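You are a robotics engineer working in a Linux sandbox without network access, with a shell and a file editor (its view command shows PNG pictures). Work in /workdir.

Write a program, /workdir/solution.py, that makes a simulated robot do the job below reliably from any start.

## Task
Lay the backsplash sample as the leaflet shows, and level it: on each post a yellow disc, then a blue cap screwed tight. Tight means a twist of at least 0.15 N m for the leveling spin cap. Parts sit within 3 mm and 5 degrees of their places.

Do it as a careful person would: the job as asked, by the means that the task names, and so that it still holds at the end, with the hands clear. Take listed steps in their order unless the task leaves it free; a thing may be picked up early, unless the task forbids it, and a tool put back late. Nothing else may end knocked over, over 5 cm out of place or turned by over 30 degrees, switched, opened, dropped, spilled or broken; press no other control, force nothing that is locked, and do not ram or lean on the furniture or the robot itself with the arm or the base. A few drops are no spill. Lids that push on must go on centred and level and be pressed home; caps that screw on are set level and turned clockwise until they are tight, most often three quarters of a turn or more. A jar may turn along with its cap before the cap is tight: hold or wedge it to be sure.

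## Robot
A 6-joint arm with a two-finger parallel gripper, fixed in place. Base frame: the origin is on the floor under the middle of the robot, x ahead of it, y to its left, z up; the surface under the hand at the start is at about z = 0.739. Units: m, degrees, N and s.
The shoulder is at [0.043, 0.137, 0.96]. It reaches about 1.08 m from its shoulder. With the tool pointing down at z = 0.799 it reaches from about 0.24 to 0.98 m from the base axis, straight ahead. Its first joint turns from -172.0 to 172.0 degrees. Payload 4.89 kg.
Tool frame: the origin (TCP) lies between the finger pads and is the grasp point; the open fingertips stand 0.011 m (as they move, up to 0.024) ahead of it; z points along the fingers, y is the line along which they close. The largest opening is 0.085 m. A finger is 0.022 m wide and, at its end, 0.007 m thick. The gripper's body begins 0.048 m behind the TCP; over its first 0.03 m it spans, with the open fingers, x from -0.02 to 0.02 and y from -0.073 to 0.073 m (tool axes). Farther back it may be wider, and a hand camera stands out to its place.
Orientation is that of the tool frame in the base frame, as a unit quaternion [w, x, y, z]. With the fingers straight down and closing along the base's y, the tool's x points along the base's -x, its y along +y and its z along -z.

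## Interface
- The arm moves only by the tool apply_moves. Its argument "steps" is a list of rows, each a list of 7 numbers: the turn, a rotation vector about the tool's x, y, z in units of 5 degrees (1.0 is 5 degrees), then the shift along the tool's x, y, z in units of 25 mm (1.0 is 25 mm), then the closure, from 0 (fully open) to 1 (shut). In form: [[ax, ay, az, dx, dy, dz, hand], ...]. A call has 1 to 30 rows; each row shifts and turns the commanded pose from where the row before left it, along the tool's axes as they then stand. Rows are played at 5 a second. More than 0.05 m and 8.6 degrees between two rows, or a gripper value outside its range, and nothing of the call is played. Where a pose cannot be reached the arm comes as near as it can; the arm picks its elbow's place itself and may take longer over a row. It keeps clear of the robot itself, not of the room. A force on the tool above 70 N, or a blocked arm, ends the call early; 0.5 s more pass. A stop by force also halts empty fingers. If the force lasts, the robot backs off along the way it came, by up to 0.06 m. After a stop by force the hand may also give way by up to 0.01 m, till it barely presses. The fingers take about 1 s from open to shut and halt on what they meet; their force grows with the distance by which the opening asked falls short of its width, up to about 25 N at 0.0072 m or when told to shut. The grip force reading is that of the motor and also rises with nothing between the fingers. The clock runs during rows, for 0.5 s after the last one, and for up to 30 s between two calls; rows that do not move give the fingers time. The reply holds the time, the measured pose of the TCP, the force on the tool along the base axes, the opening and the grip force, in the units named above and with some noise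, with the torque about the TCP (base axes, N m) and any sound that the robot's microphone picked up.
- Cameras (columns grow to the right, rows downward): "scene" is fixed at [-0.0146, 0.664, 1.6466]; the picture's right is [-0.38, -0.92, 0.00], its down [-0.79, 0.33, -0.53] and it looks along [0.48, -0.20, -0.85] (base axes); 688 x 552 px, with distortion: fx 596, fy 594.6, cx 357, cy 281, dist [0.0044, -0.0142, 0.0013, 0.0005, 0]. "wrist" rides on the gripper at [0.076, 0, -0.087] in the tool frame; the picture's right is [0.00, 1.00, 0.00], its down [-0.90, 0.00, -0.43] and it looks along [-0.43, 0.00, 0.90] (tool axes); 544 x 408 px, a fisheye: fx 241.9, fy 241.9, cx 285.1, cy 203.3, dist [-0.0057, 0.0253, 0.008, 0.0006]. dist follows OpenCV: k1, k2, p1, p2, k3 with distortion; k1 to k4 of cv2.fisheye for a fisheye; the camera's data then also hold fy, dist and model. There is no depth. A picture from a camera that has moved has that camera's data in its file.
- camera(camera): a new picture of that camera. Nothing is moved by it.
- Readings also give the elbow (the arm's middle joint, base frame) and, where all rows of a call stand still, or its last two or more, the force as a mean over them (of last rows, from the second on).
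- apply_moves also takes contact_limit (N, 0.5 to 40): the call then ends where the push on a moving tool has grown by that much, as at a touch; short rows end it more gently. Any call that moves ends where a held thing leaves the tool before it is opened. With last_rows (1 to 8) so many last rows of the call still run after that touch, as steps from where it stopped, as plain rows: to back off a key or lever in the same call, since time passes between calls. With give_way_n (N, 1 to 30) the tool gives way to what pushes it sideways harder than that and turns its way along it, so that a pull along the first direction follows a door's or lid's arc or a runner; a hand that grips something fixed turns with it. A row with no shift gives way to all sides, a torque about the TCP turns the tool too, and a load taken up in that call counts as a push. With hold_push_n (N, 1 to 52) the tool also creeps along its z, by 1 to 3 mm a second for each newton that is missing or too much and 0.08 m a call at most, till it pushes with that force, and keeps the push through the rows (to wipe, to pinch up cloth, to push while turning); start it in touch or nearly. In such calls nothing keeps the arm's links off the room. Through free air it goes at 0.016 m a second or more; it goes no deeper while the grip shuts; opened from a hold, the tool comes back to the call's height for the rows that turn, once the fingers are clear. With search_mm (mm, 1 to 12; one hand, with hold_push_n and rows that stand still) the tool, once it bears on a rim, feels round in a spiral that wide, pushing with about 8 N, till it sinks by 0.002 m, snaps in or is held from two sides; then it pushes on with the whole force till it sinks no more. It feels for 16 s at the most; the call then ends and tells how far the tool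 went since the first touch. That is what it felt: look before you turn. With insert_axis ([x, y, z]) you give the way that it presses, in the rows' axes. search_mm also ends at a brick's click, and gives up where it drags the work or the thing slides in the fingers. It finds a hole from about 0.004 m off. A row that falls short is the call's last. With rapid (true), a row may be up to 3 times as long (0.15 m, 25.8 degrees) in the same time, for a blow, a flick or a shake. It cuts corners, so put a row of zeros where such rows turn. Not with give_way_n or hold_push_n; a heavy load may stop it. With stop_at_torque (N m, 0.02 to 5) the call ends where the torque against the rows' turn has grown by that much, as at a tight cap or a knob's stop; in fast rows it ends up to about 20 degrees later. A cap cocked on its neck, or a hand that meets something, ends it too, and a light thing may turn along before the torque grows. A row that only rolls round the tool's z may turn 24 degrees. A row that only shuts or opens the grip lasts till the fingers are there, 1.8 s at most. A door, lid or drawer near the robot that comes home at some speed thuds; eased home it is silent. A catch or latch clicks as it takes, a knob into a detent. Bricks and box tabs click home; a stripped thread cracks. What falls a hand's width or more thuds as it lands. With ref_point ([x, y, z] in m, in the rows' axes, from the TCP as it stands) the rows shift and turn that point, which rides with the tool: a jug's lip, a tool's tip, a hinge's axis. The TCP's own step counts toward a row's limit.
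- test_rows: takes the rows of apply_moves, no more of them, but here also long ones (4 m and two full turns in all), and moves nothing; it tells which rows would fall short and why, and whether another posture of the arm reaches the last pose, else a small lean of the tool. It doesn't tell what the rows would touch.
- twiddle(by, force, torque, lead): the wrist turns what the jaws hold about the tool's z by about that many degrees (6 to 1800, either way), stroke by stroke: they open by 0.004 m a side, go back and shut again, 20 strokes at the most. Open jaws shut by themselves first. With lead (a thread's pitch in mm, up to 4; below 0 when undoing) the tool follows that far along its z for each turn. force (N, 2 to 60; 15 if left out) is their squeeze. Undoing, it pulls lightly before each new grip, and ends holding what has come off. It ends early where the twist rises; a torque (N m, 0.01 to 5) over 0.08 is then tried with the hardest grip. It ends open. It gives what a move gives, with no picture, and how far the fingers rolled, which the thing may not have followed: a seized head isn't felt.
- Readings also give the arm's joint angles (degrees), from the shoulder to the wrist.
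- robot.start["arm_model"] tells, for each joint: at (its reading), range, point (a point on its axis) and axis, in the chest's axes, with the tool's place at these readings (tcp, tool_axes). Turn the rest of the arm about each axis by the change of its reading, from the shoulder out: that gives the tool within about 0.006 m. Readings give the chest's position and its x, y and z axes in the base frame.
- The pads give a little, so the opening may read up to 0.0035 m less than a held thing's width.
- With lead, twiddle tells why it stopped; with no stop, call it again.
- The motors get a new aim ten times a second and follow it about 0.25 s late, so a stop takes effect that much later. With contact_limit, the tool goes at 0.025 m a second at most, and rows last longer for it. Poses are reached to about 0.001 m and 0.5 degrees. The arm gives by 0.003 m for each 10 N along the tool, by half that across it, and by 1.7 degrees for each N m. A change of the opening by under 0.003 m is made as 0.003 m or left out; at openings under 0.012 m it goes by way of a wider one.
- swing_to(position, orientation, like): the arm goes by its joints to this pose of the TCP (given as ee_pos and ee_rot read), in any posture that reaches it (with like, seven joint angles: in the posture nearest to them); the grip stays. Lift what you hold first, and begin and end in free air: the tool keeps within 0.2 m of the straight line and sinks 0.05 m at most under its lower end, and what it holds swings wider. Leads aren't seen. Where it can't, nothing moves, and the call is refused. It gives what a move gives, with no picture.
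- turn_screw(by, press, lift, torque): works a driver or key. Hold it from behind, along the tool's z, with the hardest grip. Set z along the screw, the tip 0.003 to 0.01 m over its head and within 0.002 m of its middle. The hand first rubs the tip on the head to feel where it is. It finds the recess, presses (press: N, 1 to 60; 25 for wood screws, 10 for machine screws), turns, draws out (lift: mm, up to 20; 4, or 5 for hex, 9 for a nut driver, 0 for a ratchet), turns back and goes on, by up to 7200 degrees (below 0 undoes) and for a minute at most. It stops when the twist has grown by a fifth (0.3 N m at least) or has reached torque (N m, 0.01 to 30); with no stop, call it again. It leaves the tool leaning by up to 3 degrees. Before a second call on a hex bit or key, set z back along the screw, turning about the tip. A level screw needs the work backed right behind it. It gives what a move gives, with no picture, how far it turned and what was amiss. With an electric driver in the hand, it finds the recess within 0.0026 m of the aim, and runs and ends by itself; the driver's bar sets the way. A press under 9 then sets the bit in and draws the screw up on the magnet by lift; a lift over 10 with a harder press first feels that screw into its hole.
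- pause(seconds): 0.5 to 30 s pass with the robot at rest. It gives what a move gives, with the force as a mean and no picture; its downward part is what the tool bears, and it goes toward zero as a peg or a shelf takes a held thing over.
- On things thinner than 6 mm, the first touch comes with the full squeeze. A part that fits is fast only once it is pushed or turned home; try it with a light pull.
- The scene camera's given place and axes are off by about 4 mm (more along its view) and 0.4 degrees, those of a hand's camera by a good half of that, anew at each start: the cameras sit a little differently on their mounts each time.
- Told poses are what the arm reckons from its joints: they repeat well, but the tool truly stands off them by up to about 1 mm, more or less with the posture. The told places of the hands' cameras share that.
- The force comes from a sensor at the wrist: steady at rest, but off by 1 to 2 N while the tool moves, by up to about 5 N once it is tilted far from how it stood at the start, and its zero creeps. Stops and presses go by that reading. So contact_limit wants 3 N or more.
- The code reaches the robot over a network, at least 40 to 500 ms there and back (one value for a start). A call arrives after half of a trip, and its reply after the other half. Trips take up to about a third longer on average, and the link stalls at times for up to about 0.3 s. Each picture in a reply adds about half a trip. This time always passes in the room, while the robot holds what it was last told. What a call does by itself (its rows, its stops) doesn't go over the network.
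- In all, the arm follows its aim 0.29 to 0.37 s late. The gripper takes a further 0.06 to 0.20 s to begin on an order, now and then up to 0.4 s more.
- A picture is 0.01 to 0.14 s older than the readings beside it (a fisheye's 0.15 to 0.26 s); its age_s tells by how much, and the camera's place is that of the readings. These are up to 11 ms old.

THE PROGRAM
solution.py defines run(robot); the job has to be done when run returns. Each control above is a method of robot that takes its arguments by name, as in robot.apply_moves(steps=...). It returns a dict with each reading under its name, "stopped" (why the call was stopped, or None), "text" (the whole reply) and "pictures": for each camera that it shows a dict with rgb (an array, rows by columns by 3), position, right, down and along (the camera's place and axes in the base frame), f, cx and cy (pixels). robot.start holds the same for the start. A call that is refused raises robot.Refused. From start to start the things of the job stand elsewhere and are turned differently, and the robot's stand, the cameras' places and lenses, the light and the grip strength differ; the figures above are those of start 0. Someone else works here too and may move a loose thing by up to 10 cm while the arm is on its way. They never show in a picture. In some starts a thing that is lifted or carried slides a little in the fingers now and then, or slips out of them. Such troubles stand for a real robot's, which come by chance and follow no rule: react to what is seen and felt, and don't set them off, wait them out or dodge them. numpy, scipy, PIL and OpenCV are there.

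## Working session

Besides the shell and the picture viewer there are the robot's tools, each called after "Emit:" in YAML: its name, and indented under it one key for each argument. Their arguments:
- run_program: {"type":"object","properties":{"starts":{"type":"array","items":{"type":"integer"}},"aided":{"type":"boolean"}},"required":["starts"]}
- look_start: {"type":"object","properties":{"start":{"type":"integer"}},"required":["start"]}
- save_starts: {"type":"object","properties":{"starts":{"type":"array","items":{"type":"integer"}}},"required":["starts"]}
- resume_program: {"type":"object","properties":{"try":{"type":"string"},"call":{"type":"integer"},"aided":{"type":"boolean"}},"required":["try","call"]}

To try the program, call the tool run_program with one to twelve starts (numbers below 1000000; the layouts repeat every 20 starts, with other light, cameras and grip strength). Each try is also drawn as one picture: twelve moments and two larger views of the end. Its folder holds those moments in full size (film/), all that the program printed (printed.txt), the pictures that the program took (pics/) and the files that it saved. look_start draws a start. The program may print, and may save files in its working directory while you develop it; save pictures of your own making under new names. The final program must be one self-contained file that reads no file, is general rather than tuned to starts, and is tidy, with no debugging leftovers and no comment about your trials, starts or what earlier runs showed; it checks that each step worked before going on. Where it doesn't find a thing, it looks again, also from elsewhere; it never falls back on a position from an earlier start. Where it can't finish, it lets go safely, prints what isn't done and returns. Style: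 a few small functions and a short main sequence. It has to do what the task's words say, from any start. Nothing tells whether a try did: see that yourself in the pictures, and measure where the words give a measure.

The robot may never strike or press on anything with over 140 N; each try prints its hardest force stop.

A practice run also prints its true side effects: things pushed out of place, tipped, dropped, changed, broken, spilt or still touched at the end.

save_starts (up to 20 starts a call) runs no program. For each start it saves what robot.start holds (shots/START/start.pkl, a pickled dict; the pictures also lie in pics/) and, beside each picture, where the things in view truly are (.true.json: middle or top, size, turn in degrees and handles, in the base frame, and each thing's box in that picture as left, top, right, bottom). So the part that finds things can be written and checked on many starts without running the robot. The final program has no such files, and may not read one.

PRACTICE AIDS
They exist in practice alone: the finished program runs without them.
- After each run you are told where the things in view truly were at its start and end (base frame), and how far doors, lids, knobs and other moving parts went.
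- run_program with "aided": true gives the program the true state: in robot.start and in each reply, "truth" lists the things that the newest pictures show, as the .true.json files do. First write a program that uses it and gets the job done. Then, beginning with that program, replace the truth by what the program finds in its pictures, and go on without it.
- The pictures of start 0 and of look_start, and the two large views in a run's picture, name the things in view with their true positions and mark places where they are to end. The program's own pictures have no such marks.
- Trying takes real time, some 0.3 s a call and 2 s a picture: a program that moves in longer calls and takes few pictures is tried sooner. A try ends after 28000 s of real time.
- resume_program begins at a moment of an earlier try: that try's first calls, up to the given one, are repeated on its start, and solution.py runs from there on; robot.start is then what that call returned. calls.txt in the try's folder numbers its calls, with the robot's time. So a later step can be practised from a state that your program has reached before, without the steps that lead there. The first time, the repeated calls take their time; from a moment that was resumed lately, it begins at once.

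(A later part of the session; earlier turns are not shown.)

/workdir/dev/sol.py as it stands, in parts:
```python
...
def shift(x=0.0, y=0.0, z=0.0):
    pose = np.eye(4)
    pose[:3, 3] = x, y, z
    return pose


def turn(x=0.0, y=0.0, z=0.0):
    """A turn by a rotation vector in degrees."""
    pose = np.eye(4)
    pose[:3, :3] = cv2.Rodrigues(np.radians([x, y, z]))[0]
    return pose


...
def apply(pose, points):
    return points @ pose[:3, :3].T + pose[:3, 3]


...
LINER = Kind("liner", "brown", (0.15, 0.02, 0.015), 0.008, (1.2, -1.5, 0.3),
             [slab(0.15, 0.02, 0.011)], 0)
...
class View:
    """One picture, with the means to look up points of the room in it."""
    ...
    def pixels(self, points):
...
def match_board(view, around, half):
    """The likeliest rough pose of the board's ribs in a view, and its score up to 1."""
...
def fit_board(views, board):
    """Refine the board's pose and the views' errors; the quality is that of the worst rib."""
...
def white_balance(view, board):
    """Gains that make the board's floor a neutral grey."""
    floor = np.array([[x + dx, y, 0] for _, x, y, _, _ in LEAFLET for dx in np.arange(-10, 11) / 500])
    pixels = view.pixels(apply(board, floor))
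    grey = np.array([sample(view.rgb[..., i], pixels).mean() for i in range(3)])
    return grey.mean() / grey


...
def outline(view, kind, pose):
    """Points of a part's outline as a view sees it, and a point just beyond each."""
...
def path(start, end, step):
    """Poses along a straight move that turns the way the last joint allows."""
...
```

```bash
cd /workdir && cat dev/s3_arm.py dev/s4_job.py dev/debug.py
```

```text
# ---------------------------------------------------------------- the arm

SHOULDER = np.array([0.06, 0.0, 0.96])
WIDEST = 0.085


def posture(tools):
    """First joint, last joint and stretch of the arm for tool poses."""
    x, y, z, tcp = np.moveaxis(tools[..., :3, :], -1, 0)
    wrist = tcp - 0.242 * z - SHOULDER
    first = (np.arctan2(wrist[..., 1], wrist[..., 0])
             - np.arcsin(np.minimum(0.127 / norm(wrist[..., :2], axis=-1), 1)))
    aside = np.stack([-np.sin(first), np.cos(first), 0 * first], -1)
    outward = unit(np.cross(z, aside))
    last = np.arctan2(np.sum(outward * y, -1), -np.sum(outward * x, -1))
    return np.degrees(first), np.degrees(last), norm(wrist - 0.1 * outward - 0.127 * aside, axis=-1)


def reachable(tools, spare=0.0):
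    _, last, stretch = posture(tools)
    return (np.abs(last) < 170 - 500 * spare) & (0.2 < stretch) & (stretch < 0.81 - spare)


def within_reach(tool):
    """A tool pose, drawn toward the robot as far as the arm's length demands."""
    while posture(tool)[2] > 0.812:
        tool = shift(*-0.002 * unit(tool[:2, 3] - SHOULDER[:2])) @ tool
    return tool


def path(start, end, step):
    """Poses along a straight move that turns the way the last joint allows."""
    def split(pose):
        x, y, z, w = Rotation.from_matrix((pose @ DOWN)[:3, :3]).as_quat()
        spin = np.degrees(2 * np.arctan2(z, w))
        first, last, _ = posture(pose)
        spin += 360 * np.round((first - last - spin) / 360)
        return np.r_[pose[:3, 3], rotvec(pose @ DOWN @ turn(z=-spin)), spin]

    a, b = split(start), split(end)
    count = max(1, norm((b - a)[:3]) / step, (norm((b - a)[3:6]) + abs(b[6] - a[6])) / 8)
    return [nudge(v) @ turn(z=v[6]) @ DOWN for v in np.linspace(a, b, int(np.ceil(count)) + 1)[1:]]


class Arm:
    """Checked moves in the base frame, and pictures from the hand."""

    def __init__(self, robot):
        self.robot, self.reading = robot, robot.start
        self.aim, self.closure = self.pose, max(0.0, 1 - self.opening / WIDEST)
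        self.errors, self.balance = np.zeros(8), 1.0

    @property
    def pose(self):
        pose = shift(*self.reading["ee_pos"])
        pose[:3, :3] = Rotation.from_quat(np.roll(self.reading["ee_rot"], -1)).as_matrix()
        return pose

    @property
    def opening(self):
        return self.reading["opening"]

    def call(self, control, **arguments):
        """Use a control that may leave the arm's aim at wherever the tool got to."""
        self.reading = getattr(self.robot, control)(**arguments)
        self.aim = self.pose
        return self.reading

    def play(self, targets, step, **options):
        """Go through the targets; returns why the robot stopped short, if it did."""
        poses = [self.aim]
        for target in targets:
            if not reachable(target, -0.005):
                raise Trouble("a place is out of reach")
            poses += path(poses[-1], target, step) + [target]
        changes = [inv(a) @ b for a, b in zip(poses, poses[1:])]
        rows = [np.r_[rotvec(c) / 5, c[:3, 3] / 0.025, self.closure].tolist() for c in changes]
        for first in range(0, len(rows), 30):
            if self.call("apply_moves", steps=rows[first:first + 30], **options)["stopped"]:
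                return self.reading["stopped"]
        self.aim = targets[-1]
        return None

    def move(self, *targets, step=0.04):
        """Move through free air."""
        stopped = self.play(targets, step)
        miss = inv(self.aim) @ self.pose
        if stopped or norm(miss[:3, 3]) > 0.006 or norm(rotvec(miss)) > 3:
            self.aim = self.pose
            raise Trouble(stopped or "the arm fell short of its aim")
        self.aim = self.aim @ nudge(0.6 * np.r_[miss[:3, 3], rotvec(miss)])

    def settle(self, target, step=0.01):
        """Move, then take out what the joints' friction has left over."""
        for _ in range(4):
            self.move(target, step=step)
            if apart(self.pose, target) < 0.0004 and abs((self.pose - target)[2, 3]) < 0.0006:
                break

    def feel(self, *targets, force=6, step=0.002):
        """Move gently; True if the hand touched something on the way."""
        stopped = self.play(targets, step, contact_limit=force)
        if stopped and "force" not in stopped:
            raise Trouble(stopped)
        return bool(stopped)

    def rise(self, height):
        """Go up to a height, and inward as far as the reach demands."""
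        if height > self.aim[2, 3] + 0.002:
            self.move(within_reach(shift(z=height - self.aim[2, 3]) @ self.aim), step=0.02)

    def spread(self, opening):
        """Have the fingers go to an opening during the next move."""
        self.closure = float(np.clip(1 - opening / WIDEST, 0, 1))

    def grip(self, opening):
        self.spread(opening)
        self.play([self.aim] * 2, 1)

    def look(self):
        picture = self.robot.camera(camera="wrist")["pictures"]["wrist"]
        return View(picture, self.pose, self.opening, self.errors, self.balance)


def bearing(pose):
    """Direction in degrees from the shoulder to a pose."""
    x, y, _ = pose[:3, 3] - SHOULDER
    return np.degrees(np.arctan2(y, x))


def viewpoint(spot, height):
    """A tool pose from which the hand camera looks down on a spot, or as near as it gets."""
    tool = shift(*spot[:3, 3]) @ turn(z=bearing(spot)) @ shift(0.04, 0, height) @ DOWN
    while posture(tool)[2] > 0.8:
        tool = tool @ shift(x=0.005, z=-0.0005) @ turn(y=-1)
    return tool


# ---------------------------------------------------------------- finding the board

def glimpse_board(arm):
    """A view from above the board and its pose there, led by either camera."""
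    table = shift(0.45, 0, SHOULDER[2] - 0.195)
    height = arm.pose[2, 3] - table[2, 3]
    for way in (0, 45, -45, 90, -90):
        scene = View(arm.robot.camera(camera="scene")["pictures"]["scene"])
        for source in (scene, arm.look()):
            score, rough = match_board(source, table, 0.75)
            above = [rough @ turn(z=a) @ shift(0.02, 0, 0.2) @ DOWN for a in (0, 180)]
            above = max(above, key=lambda tool: posture(tool)[1])
            if score < 0.2 or not reachable(above):
                continue
            arm.move(above)
            view = arm.look()
            rough = match_board(view, rough @ shift(z=RIB_TOP), 0.28)[1]
            flipped = rough @ shift(y=-0.023) @ turn(z=180)
            found = max((fit_board([view], pose) for pose in (rough, flipped)), key=lambda f: f.quality)
            if found.quality > 0.5:
                return view, found.pose
        arm.move(viewpoint(turn(z=way) @ table, height))
    raise Trouble("the board is not to be seen")


def measure_board(arm):
    """The board's exact pose; views from all round also calibrate the hand camera."""
    view, board = glimpse_board(arm)
    views = [view]
    for x, y, spin, lean in ((0.09, 0, 0, 0), (0.03, 0, 0, 25), (-0.03, 0, 0, 0), (-0.05, 0.04, 90, 0),
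                             (0.05, -0.02, 90, -28), (-0.05, 0, 180, 0)):
        arm.move(board @ shift(x, y, 0.085) @ turn(z=spin) @ DOWN @ turn(y=lean))
        arm.robot.pause(seconds=0.5)
        views.append(arm.look())
    found = fit_board(views, board)
    if found.quality < 0.5:
        raise Trouble("the views of the board disagree")
    arm.errors, arm.balance = view.errors, white_balance(view, found.pose)
    return found.pose


# ---------------------------------------------------------------- fetching parts

CLEAR = 0.085  # height of the TCP over the board at which fingers and parts clear the posts
LOOKOUTS = [(-0.33, 0.04), (0.33, 0.04), (-0.38, 0.14), (0.38, 0.16), (-0.33, -0.1), (0.36, -0.12),
            (0, 0), (-0.17, 0.1), (0.17, 0.1), (-0.1, -0.18), (0.15, -0.18), (-0.5, 0), (0.52, 0)]


class Job:
    """What is known about the work: the board, the parts in place and the loose ones seen."""

    def __init__(self, arm, board):
        self.arm, self.board = arm, board
        self.placed, self.leads = [], {}

    def height(self, pose):
        return pose[2, 3] - self.board[2, 3]

    def clear_out(self):
        self.arm.rise(self.board[2, 3] + CLEAR)

    def loose(self, view, kind, spot):
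        level = shift(*spot[:2, 3], self.board[2, 3] + 0.003)
        return [part.pose for part in spot_parts(view, kind, level)
                if -0.035 < self.height(part.pose) < 0.065
                and all(apart(part.pose, pose) > 0.012 for other, pose in self.placed if other is kind)]

    def search(self, kind):
        """Loose parts of a kind, nearest to the last lead first."""
        lookouts = [self.board @ shift(*place) for place in LOOKOUTS]
        for spot in self.leads.get(kind.name, [])[:2] + lookouts:
            spot = shift(*spot[:2, 3], self.board[2, 3])
            self.clear_out()
            self.arm.spread(WIDEST)
            self.arm.move(viewpoint(spot, 0.16))
            parts = sorted(self.loose(self.arm.look(), kind, spot), key=lambda pose: apart(pose, spot))
            if parts:
                self.leads[kind.name] = parts
                return parts
        raise Trouble(f"no loose {kind.name} is to be seen")


def hover_over(tool):
    return shift(z=0.03) @ tool @ shift(z=-0.02)


def choose_grasp(job, kind, part, others, failed):
    """The most upright tool pose on a part that is in reach, relative to the part."""
    spins = range(0, 360, 15 if kind.hole else 180)
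    angles = np.array(list(product(spins, range(-180, 180, 4), range(-28, 29, 4))))
    grasps = np.tile(np.eye(4), (len(angles), 1, 1))
    grasps[:, :3, :3] = Rotation.from_euler("ZYX", angles + [0, 180, 0], degrees=True).as_matrix()
    pivot = min(kind.bite, kind.size[2]) / 2 + 0.001
    grasps = shift(z=-pivot) @ grasps @ shift(z=kind.bite - pivot - fingertips(kind.size[1]))
    tools = part @ grasps
    camera_up, fingers_askew = np.degrees(np.arcsin(np.clip(tools[:, 2, :2].T, -1, 1)))
    lean = np.degrees(np.arccos(np.clip(-tools[:, 2, 2], -1, 1)))
    usable = (reachable(tools, 0.004) & reachable(hover_over(tools), 0.004)
              & (lean < 50) & (camera_up > -22))
    cost = (np.abs(angles[:, 1]) + 3 * np.abs(angles[:, 2]) + 0.6 * lean + np.abs(fingers_askew)
            + 0.02 * np.abs(posture(tools)[1]))
    for other in others:
        x, y, _ = np.abs((inv(tools) @ other)[:, :3, 3].T)
        cost += 1500 * np.clip(np.minimum(0.035 - x, kind.size[1] / 2 + 0.05 - y), 0, 0.02)
    for tool in failed:
        cost += 15 * (tools[:, :3, 1] @ tool[:3, 1]) ** 8
    if not usable.any():
        raise Trouble(f"a {kind.name} lies out of reach")
    return grasps[np.argmin(np.where(usable, cost, np.inf))]


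def levelled(part):
    """A part's pose without a tilt so slight that it is only noise."""
    if tilt(part) > 6:
        return part
    return shift(*part[:3, 3]) @ turn(z=np.degrees(np.arctan2(part[1, 0], part[0, 0])))


def approach(job, kind, failed):
    """Hover over a loose part until a close look confirms it; returns it and the grasp."""
    arm = job.arm
    part, *others = job.search(kind)
    part = levelled(part)
    for _ in range(5):
        grasp = choose_grasp(job, kind, part, others, failed)
        hover = hover_over(part @ grasp)
        arm.spread(kind.size[1] + (0.018 if kind is CAP else 0.012))
        job.clear_out()
        arm.move(within_reach(shift(z=max(0, CLEAR - job.height(hover))) @ hover), hover)
        view = arm.look()
        found = best_fit(view, kind, [part] + ways_to_lie(kind, part))
        nearby = [found.pose] if found.quality > 0.55 else job.loose(view, kind, part)
        if not nearby:
            raise Trouble(f"the {kind.name} is gone from where it lay")
        before, part = part, levelled(min(nearby, key=lambda pose: apart(pose, part)))
        job.leads[kind.name] = [part] + others
        if apart(part, before) < 0.005 and norm(rotvec(inv(before) @ part)) < 8:
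            return part, grasp
    raise Trouble(f"the looks at a {kind.name} disagree")


def pick(job, kind, failed):
    """Take up a loose part; returns its pose in the tool's frame."""
    arm = job.arm
    part, grasp = approach(job, kind, failed)
    tool = part @ grasp
    failed.append(tool)
    arm.settle(tool @ shift(z=-kind.bite - 0.006))
    swing = shift(z=fingertips(kind.size[1]) - fingertips(arm.opening))
    if arm.feel(tool @ swing):
        tool = arm.pose @ inv(swing) @ shift(z=-0.0004)
        if norm((tool - part @ grasp)[:3, 3]) > kind.bite - 0.0025:
            raise Trouble(f"something is in the fingers' way at a {kind.name}")
    arm.move(tool)
    arm.grip(0)
    if not -0.004 < arm.opening - kind.size[1] < (0.011 if kind is CAP else 0.003):
        arm.grip(kind.size[1] + 0.015)
        raise Trouble(f"the fingers missed a {kind.name}")
    held = inv(arm.pose) @ part
    held[1, 3] = 0
    job.clear_out()
    return look_in_hand(arm, kind, held)


def look_in_hand(arm, kind, held):
    """Where a held part sits in the fingers now; it may have slid or swung."""
    grip = shift(z=fingertips(kind.size[1]) - 0.004)
    slips = [shift()] + [grip @ slip @ inv(grip) for sign in (1, -1) for slip in (
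        shift(x=sign * 0.007), turn(y=sign * 12), shift(x=sign * 0.015), turn(y=sign * 28))]
    found = best_fit(arm.look(), kind, [arm.pose @ slip @ held for slip in slips], enough=0.75)
    if found.quality < 0.45 or arm.opening < kind.size[1] / 2:
        raise Trouble(f"the {kind.name} is not in the fingers as it should be")
    return inv(arm.pose) @ found.pose


def set_aside(job, kind, held):
    """Stand a held part on the table before the board, as upright as the hand can."""
    arm = job.arm
    pitch = np.degrees(np.arctan2(held[0, 2], -held[2, 2]))
    spin = 90 if kind.hole else 0
    tool = job.board @ shift(0.06, -0.19, CLEAR + 0.02) @ turn(z=spin) @ DOWN @ turn(y=np.clip(pitch, -25, 45))
    job.clear_out()
    arm.move(tool)
    lowest = min(apply(tool @ held, np.vstack(kind.solids))[:, 2].min(), lowest_tip(tool, arm.opening))
    drop = lowest - job.board[2, 3]
    arm.move(shift(z=-drop) @ tool)
    arm.feel(shift(z=-drop - 0.04) @ tool, force=5)
    job.leads[kind.name].insert(0, arm.pose @ held)
    arm.grip(arm.opening + 0.018)
    job.clear_out()


def lowest_tip(tool, opening):
    corners = product((-0.011, 0.011), (-opening / 2 - 0.007, opening / 2 + 0.007), [fingertips(opening)])
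    return apply(tool, np.array(list(corners)))[:, 2].min()


# ---------------------------------------------------------------- putting parts in place

def tool_for(kind, place, held):
    """The tool pose that brings a held part to a place, with the tool's x along -x there."""
    upright = held @ DOWN
    spin = np.degrees(np.arctan2(upright[1, 0] - upright[0, 1], upright[0, 0] + upright[1, 1]))
    spin = spin if kind.hole else 180 * np.round(spin / 180)
    return place @ DOWN @ turn(z=spin) @ inv(upright)


def lay_tile(job, kind, place, sidestep, held):
    """Lower a tile past the posts and let it go just over its pocket's floor."""
    arm = job.arm
    tool = tool_for(kind, place, held)
    pivot = shift(*place[:3, 3] - job.board[:3, 3]) @ job.board
    beside = pivot @ sidestep @ inv(pivot) @ tool
    arm.move(shift(z=max(POST_TOP + 0.012, CLEAR - job.height(tool))) @ beside)
    arm.settle(shift(z=POST_TOP + 0.006) @ beside)
    if arm.feel(shift(z=0.018) @ beside, step=0.004):
        raise Trouble(f"a {kind.name} met something above its pocket")
    held = look_in_hand(arm, kind, held)
    tool = tool_for(kind, place, held)
    lift = max(0.001, job.board[2, 3] + TILE_TOP + 0.0003 - lowest_tip(tool, arm.opening))
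    arm.settle(shift(z=0.013) @ tool, step=0.003)
    arm.feel(shift(z=lift) @ tool, step=0.0015)
    if (arm.pose - tool)[2, 3] > lift + 0.003:
        raise Trouble(f"a {kind.name} did not enter its pocket")
    arm.grip(arm.opening + 0.007)


def tile_is_down(job, kind, place):
    """Press on a tile with the fingertips, rubbing it about if it rides on a rib."""
    arm = job.arm
    opening = kind.size[1] - 0.02
    top = place @ DOWN @ shift(z=-fingertips(opening))
    arm.rise(top[2, 3] + 0.016)
    arm.spread(opening)
    arm.move(shift(z=0.016) @ top)
    for radius in (0.0015, 0.003, 0):
        arm.feel(shift(z=-0.003) @ top, step=0.0015)
        proud = (arm.pose - top)[2, 3]
        if proud < 0.0014 or not radius:
            break
        pressed = shift(z=proud - 0.0015) @ top
        arm.feel(*[pressed @ shift(*point) for point in rings(2 * radius, 0)[::4]], pressed, force=15)
        arm.rise(top[2, 3] + proud + 0.004)
    job.clear_out()
    return abs(proud) < 0.0014


def thread(job, kind, place, held):
    """Slip a disc or a cap over its post, as far down as it goes, and let go."""
    arm = job.arm
    over = POST_TOP - job.height(place) + kind.size[2]
    tool = tool_for(kind, place, held)
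    arm.move(shift(z=max(over + 0.012, CLEAR - job.height(tool))) @ tool)
    for dx, dy in ((0, 0), (0, 0), (0.0015, 0), (-0.0015, 0), (0, 0.001), (0, -0.001)):
        held = look_in_hand(arm, kind, held)
        tool = tool_for(kind, place @ shift(dx, dy), held)
        lift = max(0.001, job.board[2, 3] + TILE_TOP + 0.001 - lowest_tip(tool, arm.opening))
        arm.settle(shift(z=over + 0.004) @ tool)
        arm.feel(shift(z=lift) @ tool, force=5)
        if (arm.pose - tool)[2, 3] < over - 0.007:
            arm.grip(arm.opening + 0.01)
            return
        arm.rise(tool[2, 3] + over + 0.012)
    raise Trouble(f"a {kind.name} would not go over its post")


def tighten(job, place):
    """Screw down the cap that stands on a post."""
    arm = job.arm
    arm.settle(shift(*place[:2, 3], arm.pose[2, 3]) @ turn(z=rotvec(place)[2]) @ DOWN)
    for _ in range(3):
        reply = arm.call("twiddle", by=1800, force=15, torque=0.25, lead=THREAD_PITCH_MM)
        print(reply["text"])
        if reply["stopped"]:
            break
    job.clear_out()


def fit(job, kind, place, sidestep):
    """Get one part into its place, starting over when something goes wrong."""
    arm, failed = job.arm, []
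    for _ in range(6):
        held = None
        try:
            held = pick(job, kind, failed)
            if tilt(held @ DOWN) > (20 if kind is DISC else 6):
                set_aside(job, kind, held)
                continue
            if kind.hole:
                thread(job, kind, place, held)
                if kind is CAP:
                    tighten(job, place)
            else:
                lay_tile(job, kind, place, sidestep, held)
                print("DOWN", tile_is_down(job, kind, place))
            job.clear_out()
            arm.look()
            job.placed.append((kind, place))
            job.leads[kind.name].pop(0)
            return
        except Trouble as trouble:
            print(f"Trying again: {trouble}")
            job.leads.setdefault(kind.name, []).insert(0, arm.pose)
            if arm.closure == 1 and arm.opening > 0.01:
                set_aside(job, kind, DOWN @ shift(z=-0.015) if held is None else held)
    raise Trouble(f"a {kind.name} could not be put in its place")


def run(robot):
    arm = Arm(robot)
    job = Job(arm, measure_board(arm))
    for kind, x, y, spin, sidestep in LEAFLET:
        fit(job, kind, job.board @ shift(x, y, kind.size[2]) @ turn(z=spin), sidestep)
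    for kind, top in ((DISC, DISC_TOP), (CAP, DISC_TOP + CAP.size[2])):
        for x, y in POSTS:
            fit(job, kind, job.board @ shift(x, y, top) @ turn(z=90), None)
    arm.move(viewpoint(job.board, 0.16))
    arm.look()


# ================= development logging
import pickle, sys, time, traceback
np.set_printoptions(precision=2, suppress=True, linewidth=220)
_L = dict(views=[], truth=None, board=None, n=0, clock=0)
_NAMES = {'white tile':'slim white tile','green tile':'slim green tile','half tile':'green half tile','liner':'brown liner tile','disc':'glaze shield disc','cap':'leveling spin cap'}
def _where():
    f=sys._getframe(2); out=[]
    while f and f.f_code.co_name not in ('run',):
        if f.f_code.co_name not in ('call','play','w','<lambda>','<genexpr>','<listcomp>','_look'): out.append(f.f_code.co_name)
        f=f.f_back
    return '/'.join(out[:3][::-1])
def _b(p): return ((inv(_L['board'])@np.r_[p,1])[:3]*1000 if _L['board'] is not None else np.array(p)*1000).round(1)
class _Robot:
    def __init__(s,r): s._r=r; s.start=r.start; s.Refused=r.Refused
    def __getattr__(s,name):
        def w(**k):
            r=getattr(s._r,name)(**k); _L['n']+=1
            if r.get('truth'): _L['truth']=r['truth']
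            if 'ee_pos' in r:
                _L['clock']=r['clock']
                extra={a:b for a,b in r.items() if a not in ('stopped','text','clock','ee_pos','ee_rot','contact_force','mean force','ft_torque','opening','finger_force','joint angles','elbow','chest position','chest axes','truth','pictures',"joints allow a turn about the tool's z of")}
                print('  #%d %.0fs'%(_L['n'],r['clock']),_where(),_b(r['ee_pos']),'F',r['contact_force'],'Tz',r['ft_torque'][2],'op',r['opening'],r['finger_force'],'STOP '+r['stopped'][:130] if r['stopped'] else '',extra or '')
            return r
        return w
def _cmp(kind,pose):
    c=apply(pose,np.array([0,0,-kind.size[2]/2])); s='%s at %s tilt %.1f'%(kind.name,_b(c),tilt(pose))
    T=[t for t in _L['truth'] or [] if t['name']==_NAMES[kind.name]]
    if T:
        t=min(T,key=lambda t:norm(t['centre']-c))
        if norm(t['centre']-c)<.03:
            s+=' ERR %s truetilt %d'%((_b(c)-_b(t['centre'])).round(1),t['tilt'])
            if not kind.hole: s+=' dyaw %.1f'%((np.degrees(np.arctan2(pose[1,0],pose[0,0]))-t['yaw']+45)%90-45)
    return s
def _wrap(name,after):
    f=globals()[name]
    def w(*a,**k):
        r=f(*a,**k); after(r,*a); return r
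    globals()[name]=w
_look0=Arm.look
def _look(s):
    v=_look0(s); _L['views'].append(dict(picture={k:x for k,x in v.picture.items() if k!='rgb'},tool=v.tool,opening=v.opening,errors=v.errors,balance=s.balance,truth=_L['truth'],where=_where(),n=_L['n'],kind=_L.get('kind'),fits=[]))
    print('  view',len(_L['views'])-1,_where()); return v
Arm.look=_look
def _bf(r,view,kind,guesses,*a):
    if _L['views']: _L['views'][-1]['fits'].append((kind.name,guesses[0],r.quality,r.pose))
    if r.quality>.3 or 'spot_parts' not in _where(): print('    fit',_where().split('/')[-1],'q=%.2f'%r.quality,_cmp(kind,r.pose))
_wrap('best_fit',_bf)
_wrap('match_board',lambda r,*a:print('match',r[0],r[1][:3,3]))
_wrap('fit_board',lambda r,v,*a:print('fit_board q=%.2f'%r.quality,r.pose[:3,3]*1000,rotvec(r.pose),v[0].errors*[1000,1000,1000,1,1,1,1,1]))
_wrap('look_in_hand',lambda r,*a:print('    HELD',r[:3,3]*1000,'zaxis',np.degrees(r[:2,2]),'yaw %.2f'%np.degrees(np.arcsin(r[1,0]))))
def _mb(r,arm): _L['board']=r; _L['errors']=arm.errors; _L['balance']=arm.balance; print('BOARD',r[:3,3]*1000,arm.balance)
_wrap('measure_board',_mb)
_fit0=fit
def fit(job,kind,place,*a):
    _L['kind']=kind.name; print('=== PART',len(job.placed),kind.name,_b(place[:3,3]),'call',_L['n']); r=_fit0(job,kind,place,*a); print('=== DONE',_cmp(kind,place)); return r
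_run0=run
def run(robot):
    t=time.time()
    try: _run0(_Robot(robot))
    except Exception: print('CRASH',traceback.format_exc())
    finally:
        pickle.dump(_L,open('log.pkl','wb')); print(' '*2500+'\nreal %.0f s cpu %.0f'%(time.time()-t,time.process_time()))
```

```bash
cd /workdir && cat tmp/t.py tmp/mont.py dev/vis0.py; ls runs/*/ runs/005_start0/pics; cat shots/0/pics/*scene.true.json | head -60
```

```text
import sys,time,pickle; sys.path.insert(0,'dev')
from sol import *
np.set_printoptions(precision=2, suppress=True, linewidth=220)
def V(l,**k):
    r=l['last']; T=shift(*r['ee_pos']); T[:3,:3]=Rotation.from_quat(np.roll(r['ee_rot'],-1)).as_matrix()
    return View(l['pictures']['wrist'],T,r['opening'],**k)
L=pickle.load(open('runs/003_start0/log.pkl','rb'))
vs=[V(L[i]) for i in (0,3,6,1,9,12,15)]
for i in (0,5,7,12,14): print(posture(V(L[i]).tool),L[i]['last']['joint angles'])
t=time.time(); sc,B=match_board(vs[0],shift(.55,.35,.76),.28); print(sc,B[:3,3],rotvec(B),time.time()-t)
for b in (B@shift(y=-0.023)@turn(z=180),B):
    f=fit_board(vs[:1],b); print(f.quality,f.pose[:3,3]*1000)
t=time.time(); f=fit_board(vs,f.pose); print(f.quality,f.pose[:3,3]*1000,vs[0].errors*[1000,1000,1000,1,1,1,1,1],time.time()-t)
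B=f.pose; k=dict(errors=vs[0].errors,balance=white_balance(vs[0],B)); print(k['balance'])
N={'white tile':'slim white tile','green tile':'slim green tile','half tile':'green half tile','liner':'brown liner tile','disc':'glaze shield disc','cap':'leveling spin cap'}
L=pickle.load(open('runs/002_start0/log.pkl','rb'))
L5=pickle.load(open('runs/005_start0/log.pkl','rb'))
ims=[]
for l,z in [(L[3],0),(L[5],0),(L[9],0),(L[10],0),(L5[4],.012),(L5[11],.045),(L5[15],.06),(L5[16],.04)]:
    v=V(l,**k); im=cv2.resize(np.clip(v.rgb*(.6+.4*v.clear[...,None])+40*(1-v.clear[...,None]),0,255).astype(np.uint8),None,fx=2,fy=2)
    for kind in (WHITE,GREEN,HALF,LINER,DISC,CAP):
        t=time.time()
        for s in spot_parts(v,kind,shift(*v.tool[:2,3],B[2,3]+.003+z)):
            c=apply(s.pose,np.array([0,0,-kind.size[2]/2])); T=min([t for t in l['truth'] if t['name']==N[kind.name]],key=lambda t:norm(t['centre']-c))
            print(len(ims),kind.name,'%.2f'%s.quality,(c-T['centre'])*1000,'%.1f'%tilt(s.pose),'%.1fs'%(time.time()-t))
            for u in v.pixels(apply(s.pose,outline(v,kind,s.pose)[0])): cv2.circle(im,np.round(u*2+.5).astype(int),1,(255,0,255),-1)
    ims.append(cv2.resize(im,None,fx=.42,fy=.42,interpolation=cv2.INTER_AREA))
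cv2.imwrite('tmp/a.png',np.vstack([np.hstack(ims[:4]),np.hstack(ims[4:])])[:,:,::-1])
import sys,cv2,numpy as np
# usage: out scale cols [crop=x0,y0,x1,y1] files...
out,sc,cols=sys.argv[1],float(sys.argv[2]),int(sys.argv[3]); fs=sys.argv[4:]
crop=None
if fs[0].startswith('crop='): crop=[int(v) for v in fs[0][5:].split(',')]; fs=fs[1:]
ims=[]
for f in fs:
    im=cv2.imread(f)
    if crop: im=im[crop[1]:crop[3],crop[0]:crop[2]]
    im=cv2.resize(im,None,fx=sc,fy=sc,interpolation=cv2.INTER_CUBIC if sc>1 else cv2.INTER_AREA)
    if ims: im=cv2.resize(im,ims[0].shape[1::-1])
    cv2.putText(im,f.replace('runs/','').replace('pics/','').replace('.png',''),(3,14),0,.45,(0,255,255),1)
    ims.append(im)
while len(ims)%cols: ims.append(0*ims[0])
cv2.imwrite(out,np.vstack([np.hstack(ims[i:i+cols]) for i in range(0,len(ims),cols)]))
import numpy as np, cv2, pickle, json
from scipy.spatial.transform import Rotation as Rot
np.set_printoptions(precision=4,suppress=True,linewidth=200)
def axes(p):
    A=np.array([p['right'],p['down'],p['along']],float).T
    u,_,v=np.linalg.svd(A); return u@v
def project(p,X,R=None,c=None):
    R=axes(p) if R is None else R; c=np.array(p['position']) if c is None else c
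    q=(np.asarray(X)-c)@R; k=p['dist']
    if p['model']=='fisheye':
        r=np.hypot(q[...,0],q[...,1])+1e-12; t=np.arctan2(r,q[...,2]); t2=t*t
        s=t*(1+t2*(k[0]+t2*(k[1]+t2*(k[2]+t2*k[3]))))/r; x,y=q[...,0]*s,q[...,1]*s
    else:
        a,b=q[...,0]/q[...,2],q[...,1]/q[...,2]; r2=a*a+b*b; s=1+r2*(k[0]+r2*(k[1]+r2*k[4]))
        x=a*s+2*k[2]*a*b+k[3]*(r2+2*a*a); y=b*s+k[2]*(r2+2*b*b)+2*k[3]*a*b
    return np.stack([p['f']*x+p['cx'],p['fy']*y+p['cy']],-1)
def plane(p,o,ex,ey,xr,yr,res):
    xs=np.arange(xr[0],xr[1],res); ys=np.arange(yr[1],yr[0],-res)
    X=o+xs[None,:,None]*ex+ys[:,None,None]*ey
    uv=project(p,X).astype(np.float32)
    return cv2.remap(p['rgb'],uv[...,0],uv[...,1],cv2.INTER_CUBIC)
def frame(s):
    T=json.load(open(f'/workdir/shots/{s}/pics/000_scene.true.json'))['things']
    return frame_of(T)
NOM=np.array([(0,-.08),(.56,-.08),(.53,.08),(0,0),(.53,.16),(0,.08),(.56,0),(0,.145),(0,.195),(-.125,-.065),(-.125,.01),(-.125,.085),(-.125,.16)])
def frame_of(T):
    C=np.array([t['centre'] for t in T[:13]])
    a=(C[:,0]+1j*C[:,1]); b=NOM[:,0]+1j*NOM[:,1]
    rot=np.sum((a-a.mean())*np.conj(b-b.mean())); rot/=abs(rot); o=a.mean()-rot*b.mean()
    return np.array([o.real,o.imag,C[0,2]]),Rot.from_euler('z',np.angle(rot)).as_matrix(),np.abs(o+rot*b-a).max()
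runs/002_start0/:
calls.txt
film
film.png
log.pkl
pics
printed.txt
solution.py

runs/003_start0/:
calls.txt
film
film.png
log.pkl
pics
printed.txt
solution.py

runs/004_start0/:
calls.txt
film
film.png
log.pkl
pics
printed.txt
solution.py

runs/005_start0/:
calls.txt
film
film.png
log.pkl
pics
printed.txt
solution.py

runs/005_start0/pics:
000_scene.json
000_scene.png
000_wrist.json
000_wrist.png
004_wrist.json
004_wrist.png
006_wrist.json
006_wrist.png
016_wrist.json
016_wrist.png
018_wrist.json
018_wrist.png
021_wrist.json
021_wrist.png
076_wrist.json
076_wrist.png
087_wrist.json
087_wrist.png
100_wrist.json
100_wrist.png
105_wrist.json
105_wrist.png
108_wrist.json
108_wrist.png
113_wrist.json
113_wrist.png
121_wrist.json
121_wrist.png
133_wrist.json
133_wrist.png
135_wrist.json
135_wrist.png
144_wrist.json
144_wrist.png
152_wrist.json
152_wrist.png
165_wrist.json
165_wrist.png
168_wrist.json
168_wrist.png
171_wrist.json
171_wrist.png
{"time_s": 0.0, "things": [{"name": "slim white tile", "centre": [0.312, 0.521, 0.764], "size": [0.15, 0.05, 0.01], "yaw": -52.0, "tilt": 0, "foot_top_z": [0.759, 0.769], "box": [325, 332, 398, 425]}, {"name": "slim white tile", "centre": [0.658, 0.08, 0.764], "size": [0.15, 0.05, 0.01], "yaw": -52.0, "tilt": 0, "foot_top_z": [0.759, 0.769], "box": [472, 121, 525, 180]}, {"name": "green half tile", "centre": [0.765, 0.203, 0.764], "size": [0.074, 0.05, 0.01], "yaw": -52.0, "tilt": 0, "foot_top_z": [0.759, 0.769], "box": [402, 114, 439, 147]}, {"name": "slim green tile", "centre": [0.375, 0.57, 0.764], "size": [0.15, 0.05, 0.01], "yaw": -52.0, "tilt": 0, "foot_top_z": [0.759, 0.769], "box": [281, 311, 355, 400]}, {"name": "green half tile", "centre": [0.828, 0.252, 0.764], "size": [0.074, 0.05, 0.01], "yaw": -52.0, "tilt": 0, "foot_top_z":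 [0.759, 0.769], "box": [367, 101, 404, 133]}, {"name": "slim white tile", "centre": [0.438, 0.62, 0.764], "size": [0.15, 0.05, 0.01], "yaw": -52.0, "tilt": 0, "foot_top_z": [0.759, 0.769], "box": [238, 290, 314, 376]}, {"name": "slim white tile", "centre": [0.721, 0.13, 0.764], "size": [0.15, 0.05, 0.01], "yaw": -52.0, "tilt": 0, "foot_top_z": [0.759, 0.769], "box": [436, 107, 488, 164]}, {"name": "brown liner tile", "centre": [0.489, 0.66, 0.766], "size": [0.15, 0.02, 0.015], "yaw": -52.0, "tilt": 0, "foot_top_z": [0.759, 0.774], "box": [213, 278, 274, 354]}, {"name": "brown liner tile", "centre": [0.528, 0.691, 0.766], "size": [0.15, 0.02, 0.015], "yaw": -52.0, "tilt": 0, "foot_top_z": [0.759, 0.774], "box": [189, 266, 251, 340]}, {"name": "glaze shield disc", "centre": [0.247, 0.628, 0.761], "size": [0.04, 0.04, 0.004], "yaw": -52.0, "tilt": 0, "foot_top_z": [0.759, 0.763], "box": [299, 428, 326, 455]}, {"name": "glaze shield disc", "centre": [0.306, 0.675, 0.761], "size": [0.04, 0.04, 0.004], "yaw": -52.0, "tilt": 0, "foot_top_z": [0.759, 0.763], "box": [257, 404, 284, 430]}, {"name": "glaze shield disc", "centre": [0.365, 0.721, 0.761], "size": [0.04, 0.04, 0.004], "yaw": -52.0, "tilt": 0, "foot_top_z": [0.759, 0.763], "box": [217, 381, 243, 407]}, {"name": "glaze shield disc", "centre": [0.424, 0.767, 0.761], "size": [0.04, 0.04, 0.004], "yaw": -52.0, "tilt": 0, "foot_top_z": [0.759, 0.763], "box": [179, 360, 204, 384]}, {"name": "leveling spin cap", "centre": [0.746, -0.029, 0.762], "size": [0.036, 0.036, 0.022], "yaw": 134.0, "tilt": 0, "foot_top_z": [0.751, 0.773], "box": [514, 99, 531, 117]}, {"name": "leveling spin cap", "centre": [0.916, 0.116, 0.762], "size": [0.036, 0.036, 0.022], "yaw": -36.0, "tilt": 0, "foot_top_z": [0.751, 0.773], "box": [418, 67, 434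, 84]}, {"name": "leveling spin cap", "centre": [0.901, 0.209, 0.762], "size": [0.036, 0.036, 0.022], "yaw": -12.0, "tilt": 0, "foot_top_z": [0.751, 0.773], "box": [383, 82, 399, 99]}]}
```

View /workdir/start0/pics/000_scene.png

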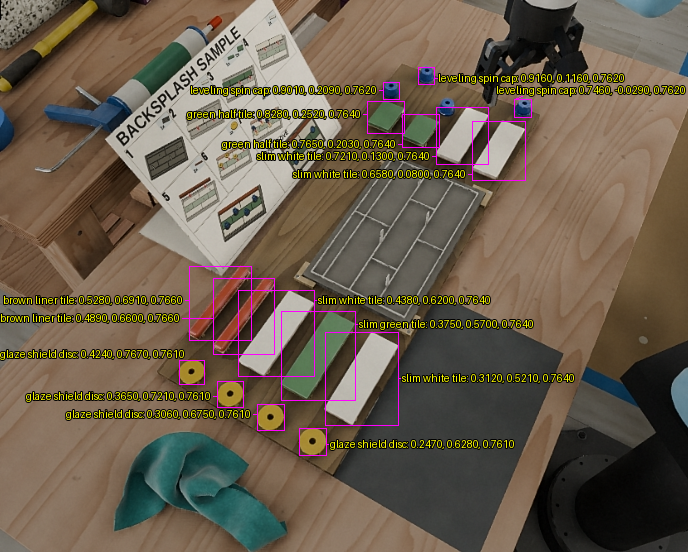

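```bash
cd /workdir && ls runs/002_start0/pics/*wrist.png && python3 tmp/mont.py tmp/a.png 0.6 4 runs/002_start0/pics/*wrist.png
```

```text
runs/002_start0/pics/000_wrist.png
runs/002_start0/pics/002_wrist.png
runs/002_start0/pics/006_wrist.png
runs/002_start0/pics/009_wrist.png
runs/002_start0/pics/013_wrist.png
runs/002_start0/pics/017_wrist.png
runs/002_start0/pics/020_wrist.png
runs/002_start0/pics/024_wrist.png
runs/002_start0/pics/028_wrist.png
runs/002_start0/pics/033_wrist.png
runs/002_start0/pics/035_wrist.png
runs/002_start0/pics/039_wrist.png
runs/002_start0/pics/044_wrist.png
runs/002_start0/pics/047_wrist.png
```

View /workdir/tmp/a.png

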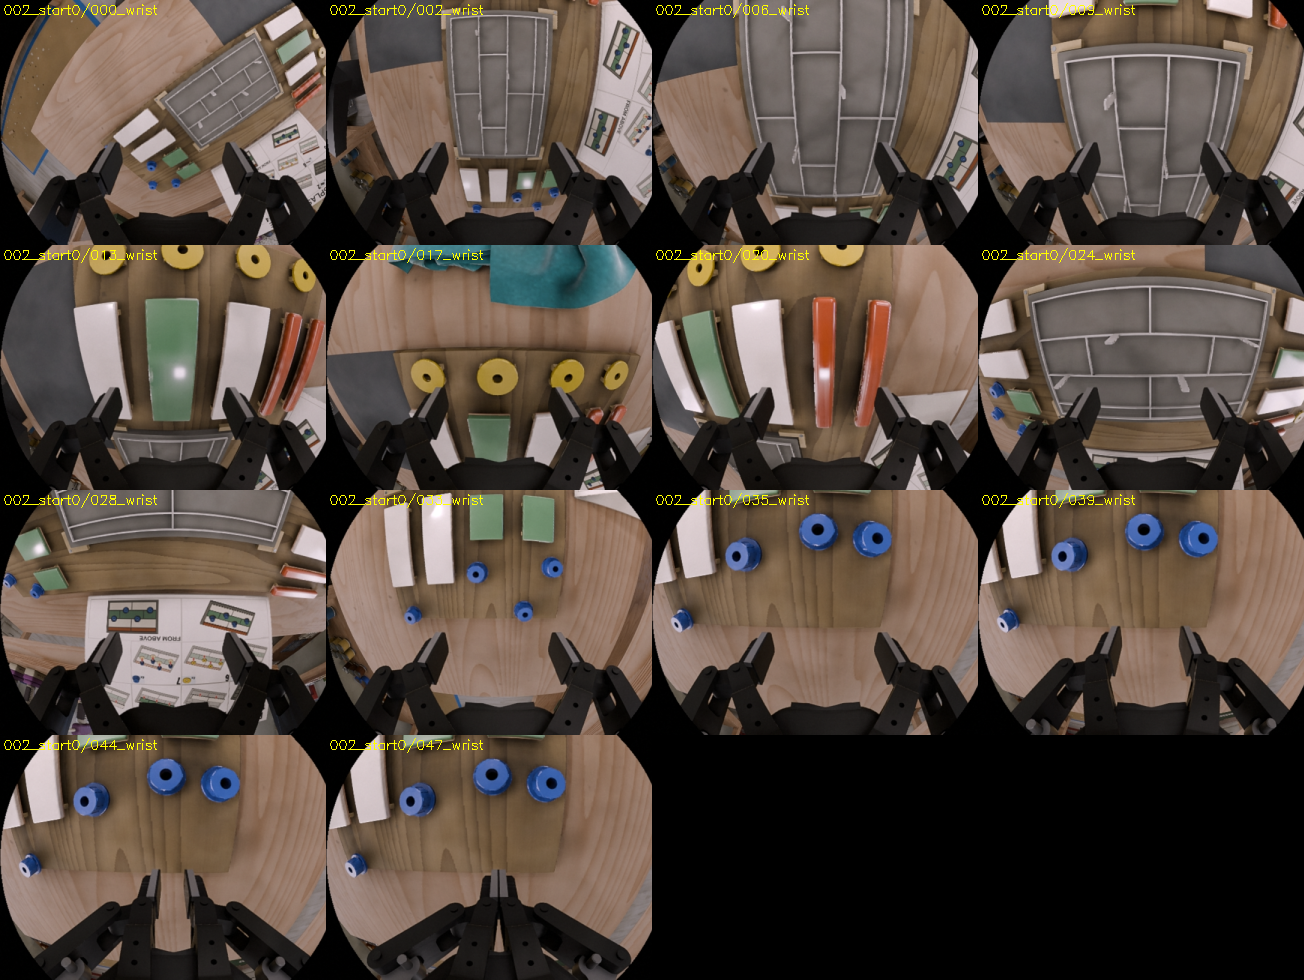

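```bash
cd /workdir && cat > tmp/common.py <<'EOF'
import sys,time,pickle; sys.path.insert(0,'/workdir/dev')
from sol import *
np.set_printoptions(precision=2, suppress=True, linewidth=220)
def V(l,**k):
    r=l['last']; T=shift(*r['ee_pos']); T[:3,:3]=Rotation.from_quat(np.roll(r['ee_rot'],-1)).as_matrix()
    return View(l['pictures']['wrist'],T,r['opening'],**k)
N={'white tile':'slim white tile','green tile':'slim green tile','half tile':'green half tile','liner':'brown liner tile','disc':'glaze shield disc','cap':'leveling spin cap'}
def calib():
    L=pickle.load(open('runs/003_start0/log.pkl','rb'))
    vs=[V(L[i]) for i in (0,3,6,1,9,12,15)]
    sc,B=match_board(vs[0],shift(.55,.35,.76),.28)
    f=fit_board(vs,fit_board(vs[:1],B).pose)
    return f.pose,dict(errors=vs[0].errors,balance=white_balance(vs[0],f.pose))
EOF
cat > tmp/t2.py <<'EOF'
from common import *
B,k=calib()
L=pickle.load(open('runs/002_start0/log.pkl','rb'))
l=L[5]; v=V(l,**k)
S=4
im=cv2.resize(np.clip(v.rgb,0,255).astype(np.uint8),None,fx=S,fy=S,interpolation=cv2.INTER_CUBIC)
t=v.rgb@np.float32(LINER.tint); t=cv2.resize(np.clip(t*1.5+60,0,255).astype(np.uint8),None,fx=S,fy=S,interpolation=cv2.INTER_CUBIC)
t=np.dstack([t]*3).copy()
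for T in l['truth']:
    if 'liner' in T['name']:
        P=shift(*T['centre'])@turn(z=T['yaw'])@shift(z=.0075)
        for u in v.pixels(apply(P,outline(v,LINER,P)[0])):
            for a in (im,t): cv2.circle(a,np.round(u*S+(S-1)/2).astype(int),1,(0,255,255),-1)
c=(slice(70*S,320*S),slice(255*S,415*S))
cv2.imwrite('tmp/a.png',np.hstack([im[c],t[c]])[:,:,::-1])
EOF
PYTHONPATH=tmp python3 tmp/t2.py
```

```text
Traceback (most recent call last):
  File "/workdir/tmp/t2.py", line 1, in <module>
    from common import *
  File "/workdir/tmp/common.py", line 2, in <module>
    from sol import *
  File "/workdir/dev/sol.py", line 10, in <module>
    import cv2
ModuleNotFoundError: No module named 'cv2'
```

View /workdir/tmp/a.png

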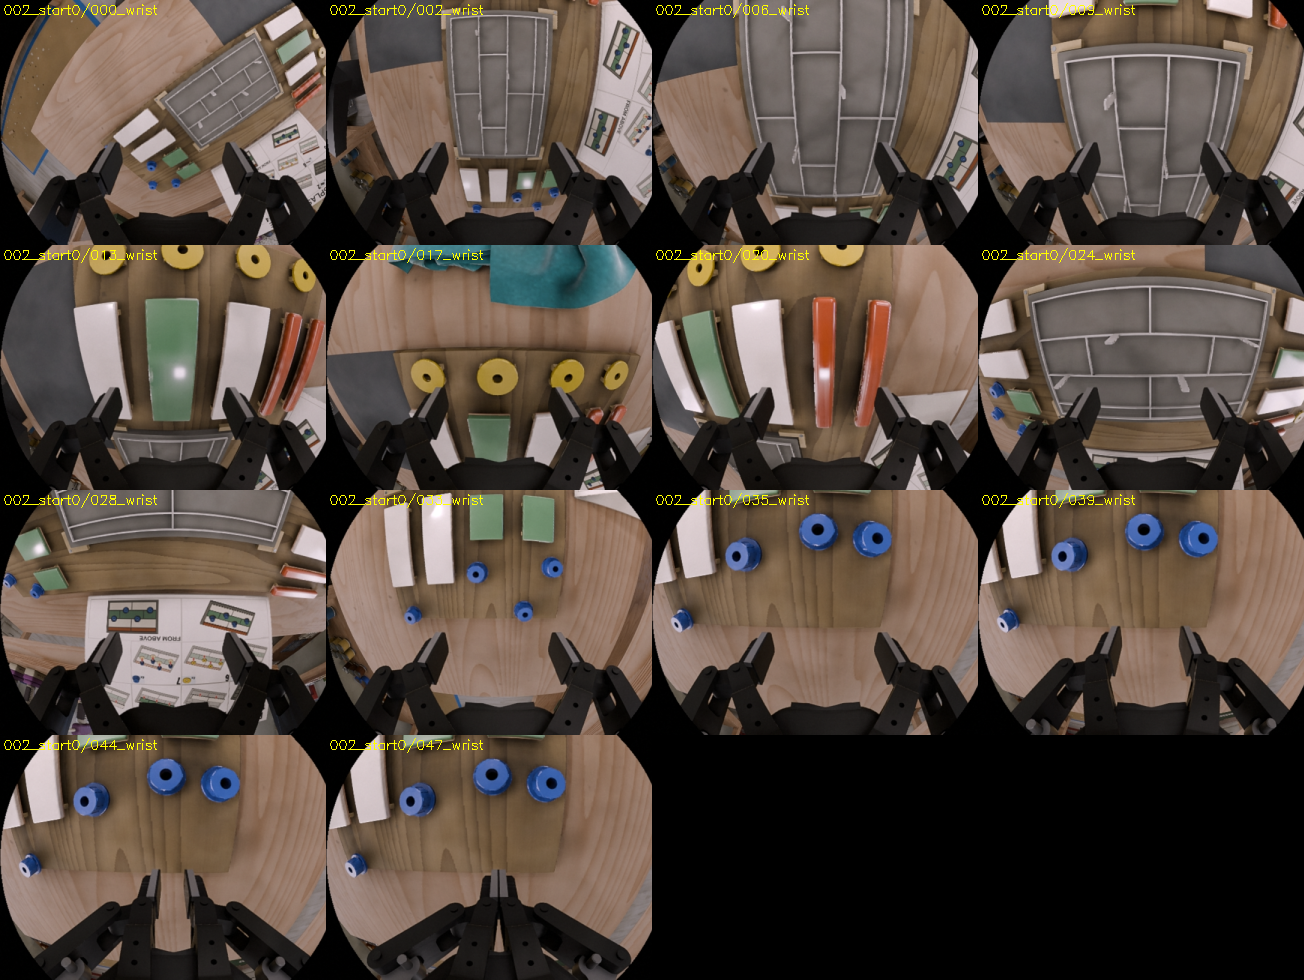

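```bash
cd /workdir && python3 tmp/t2.py
```

```text
(no output)
```

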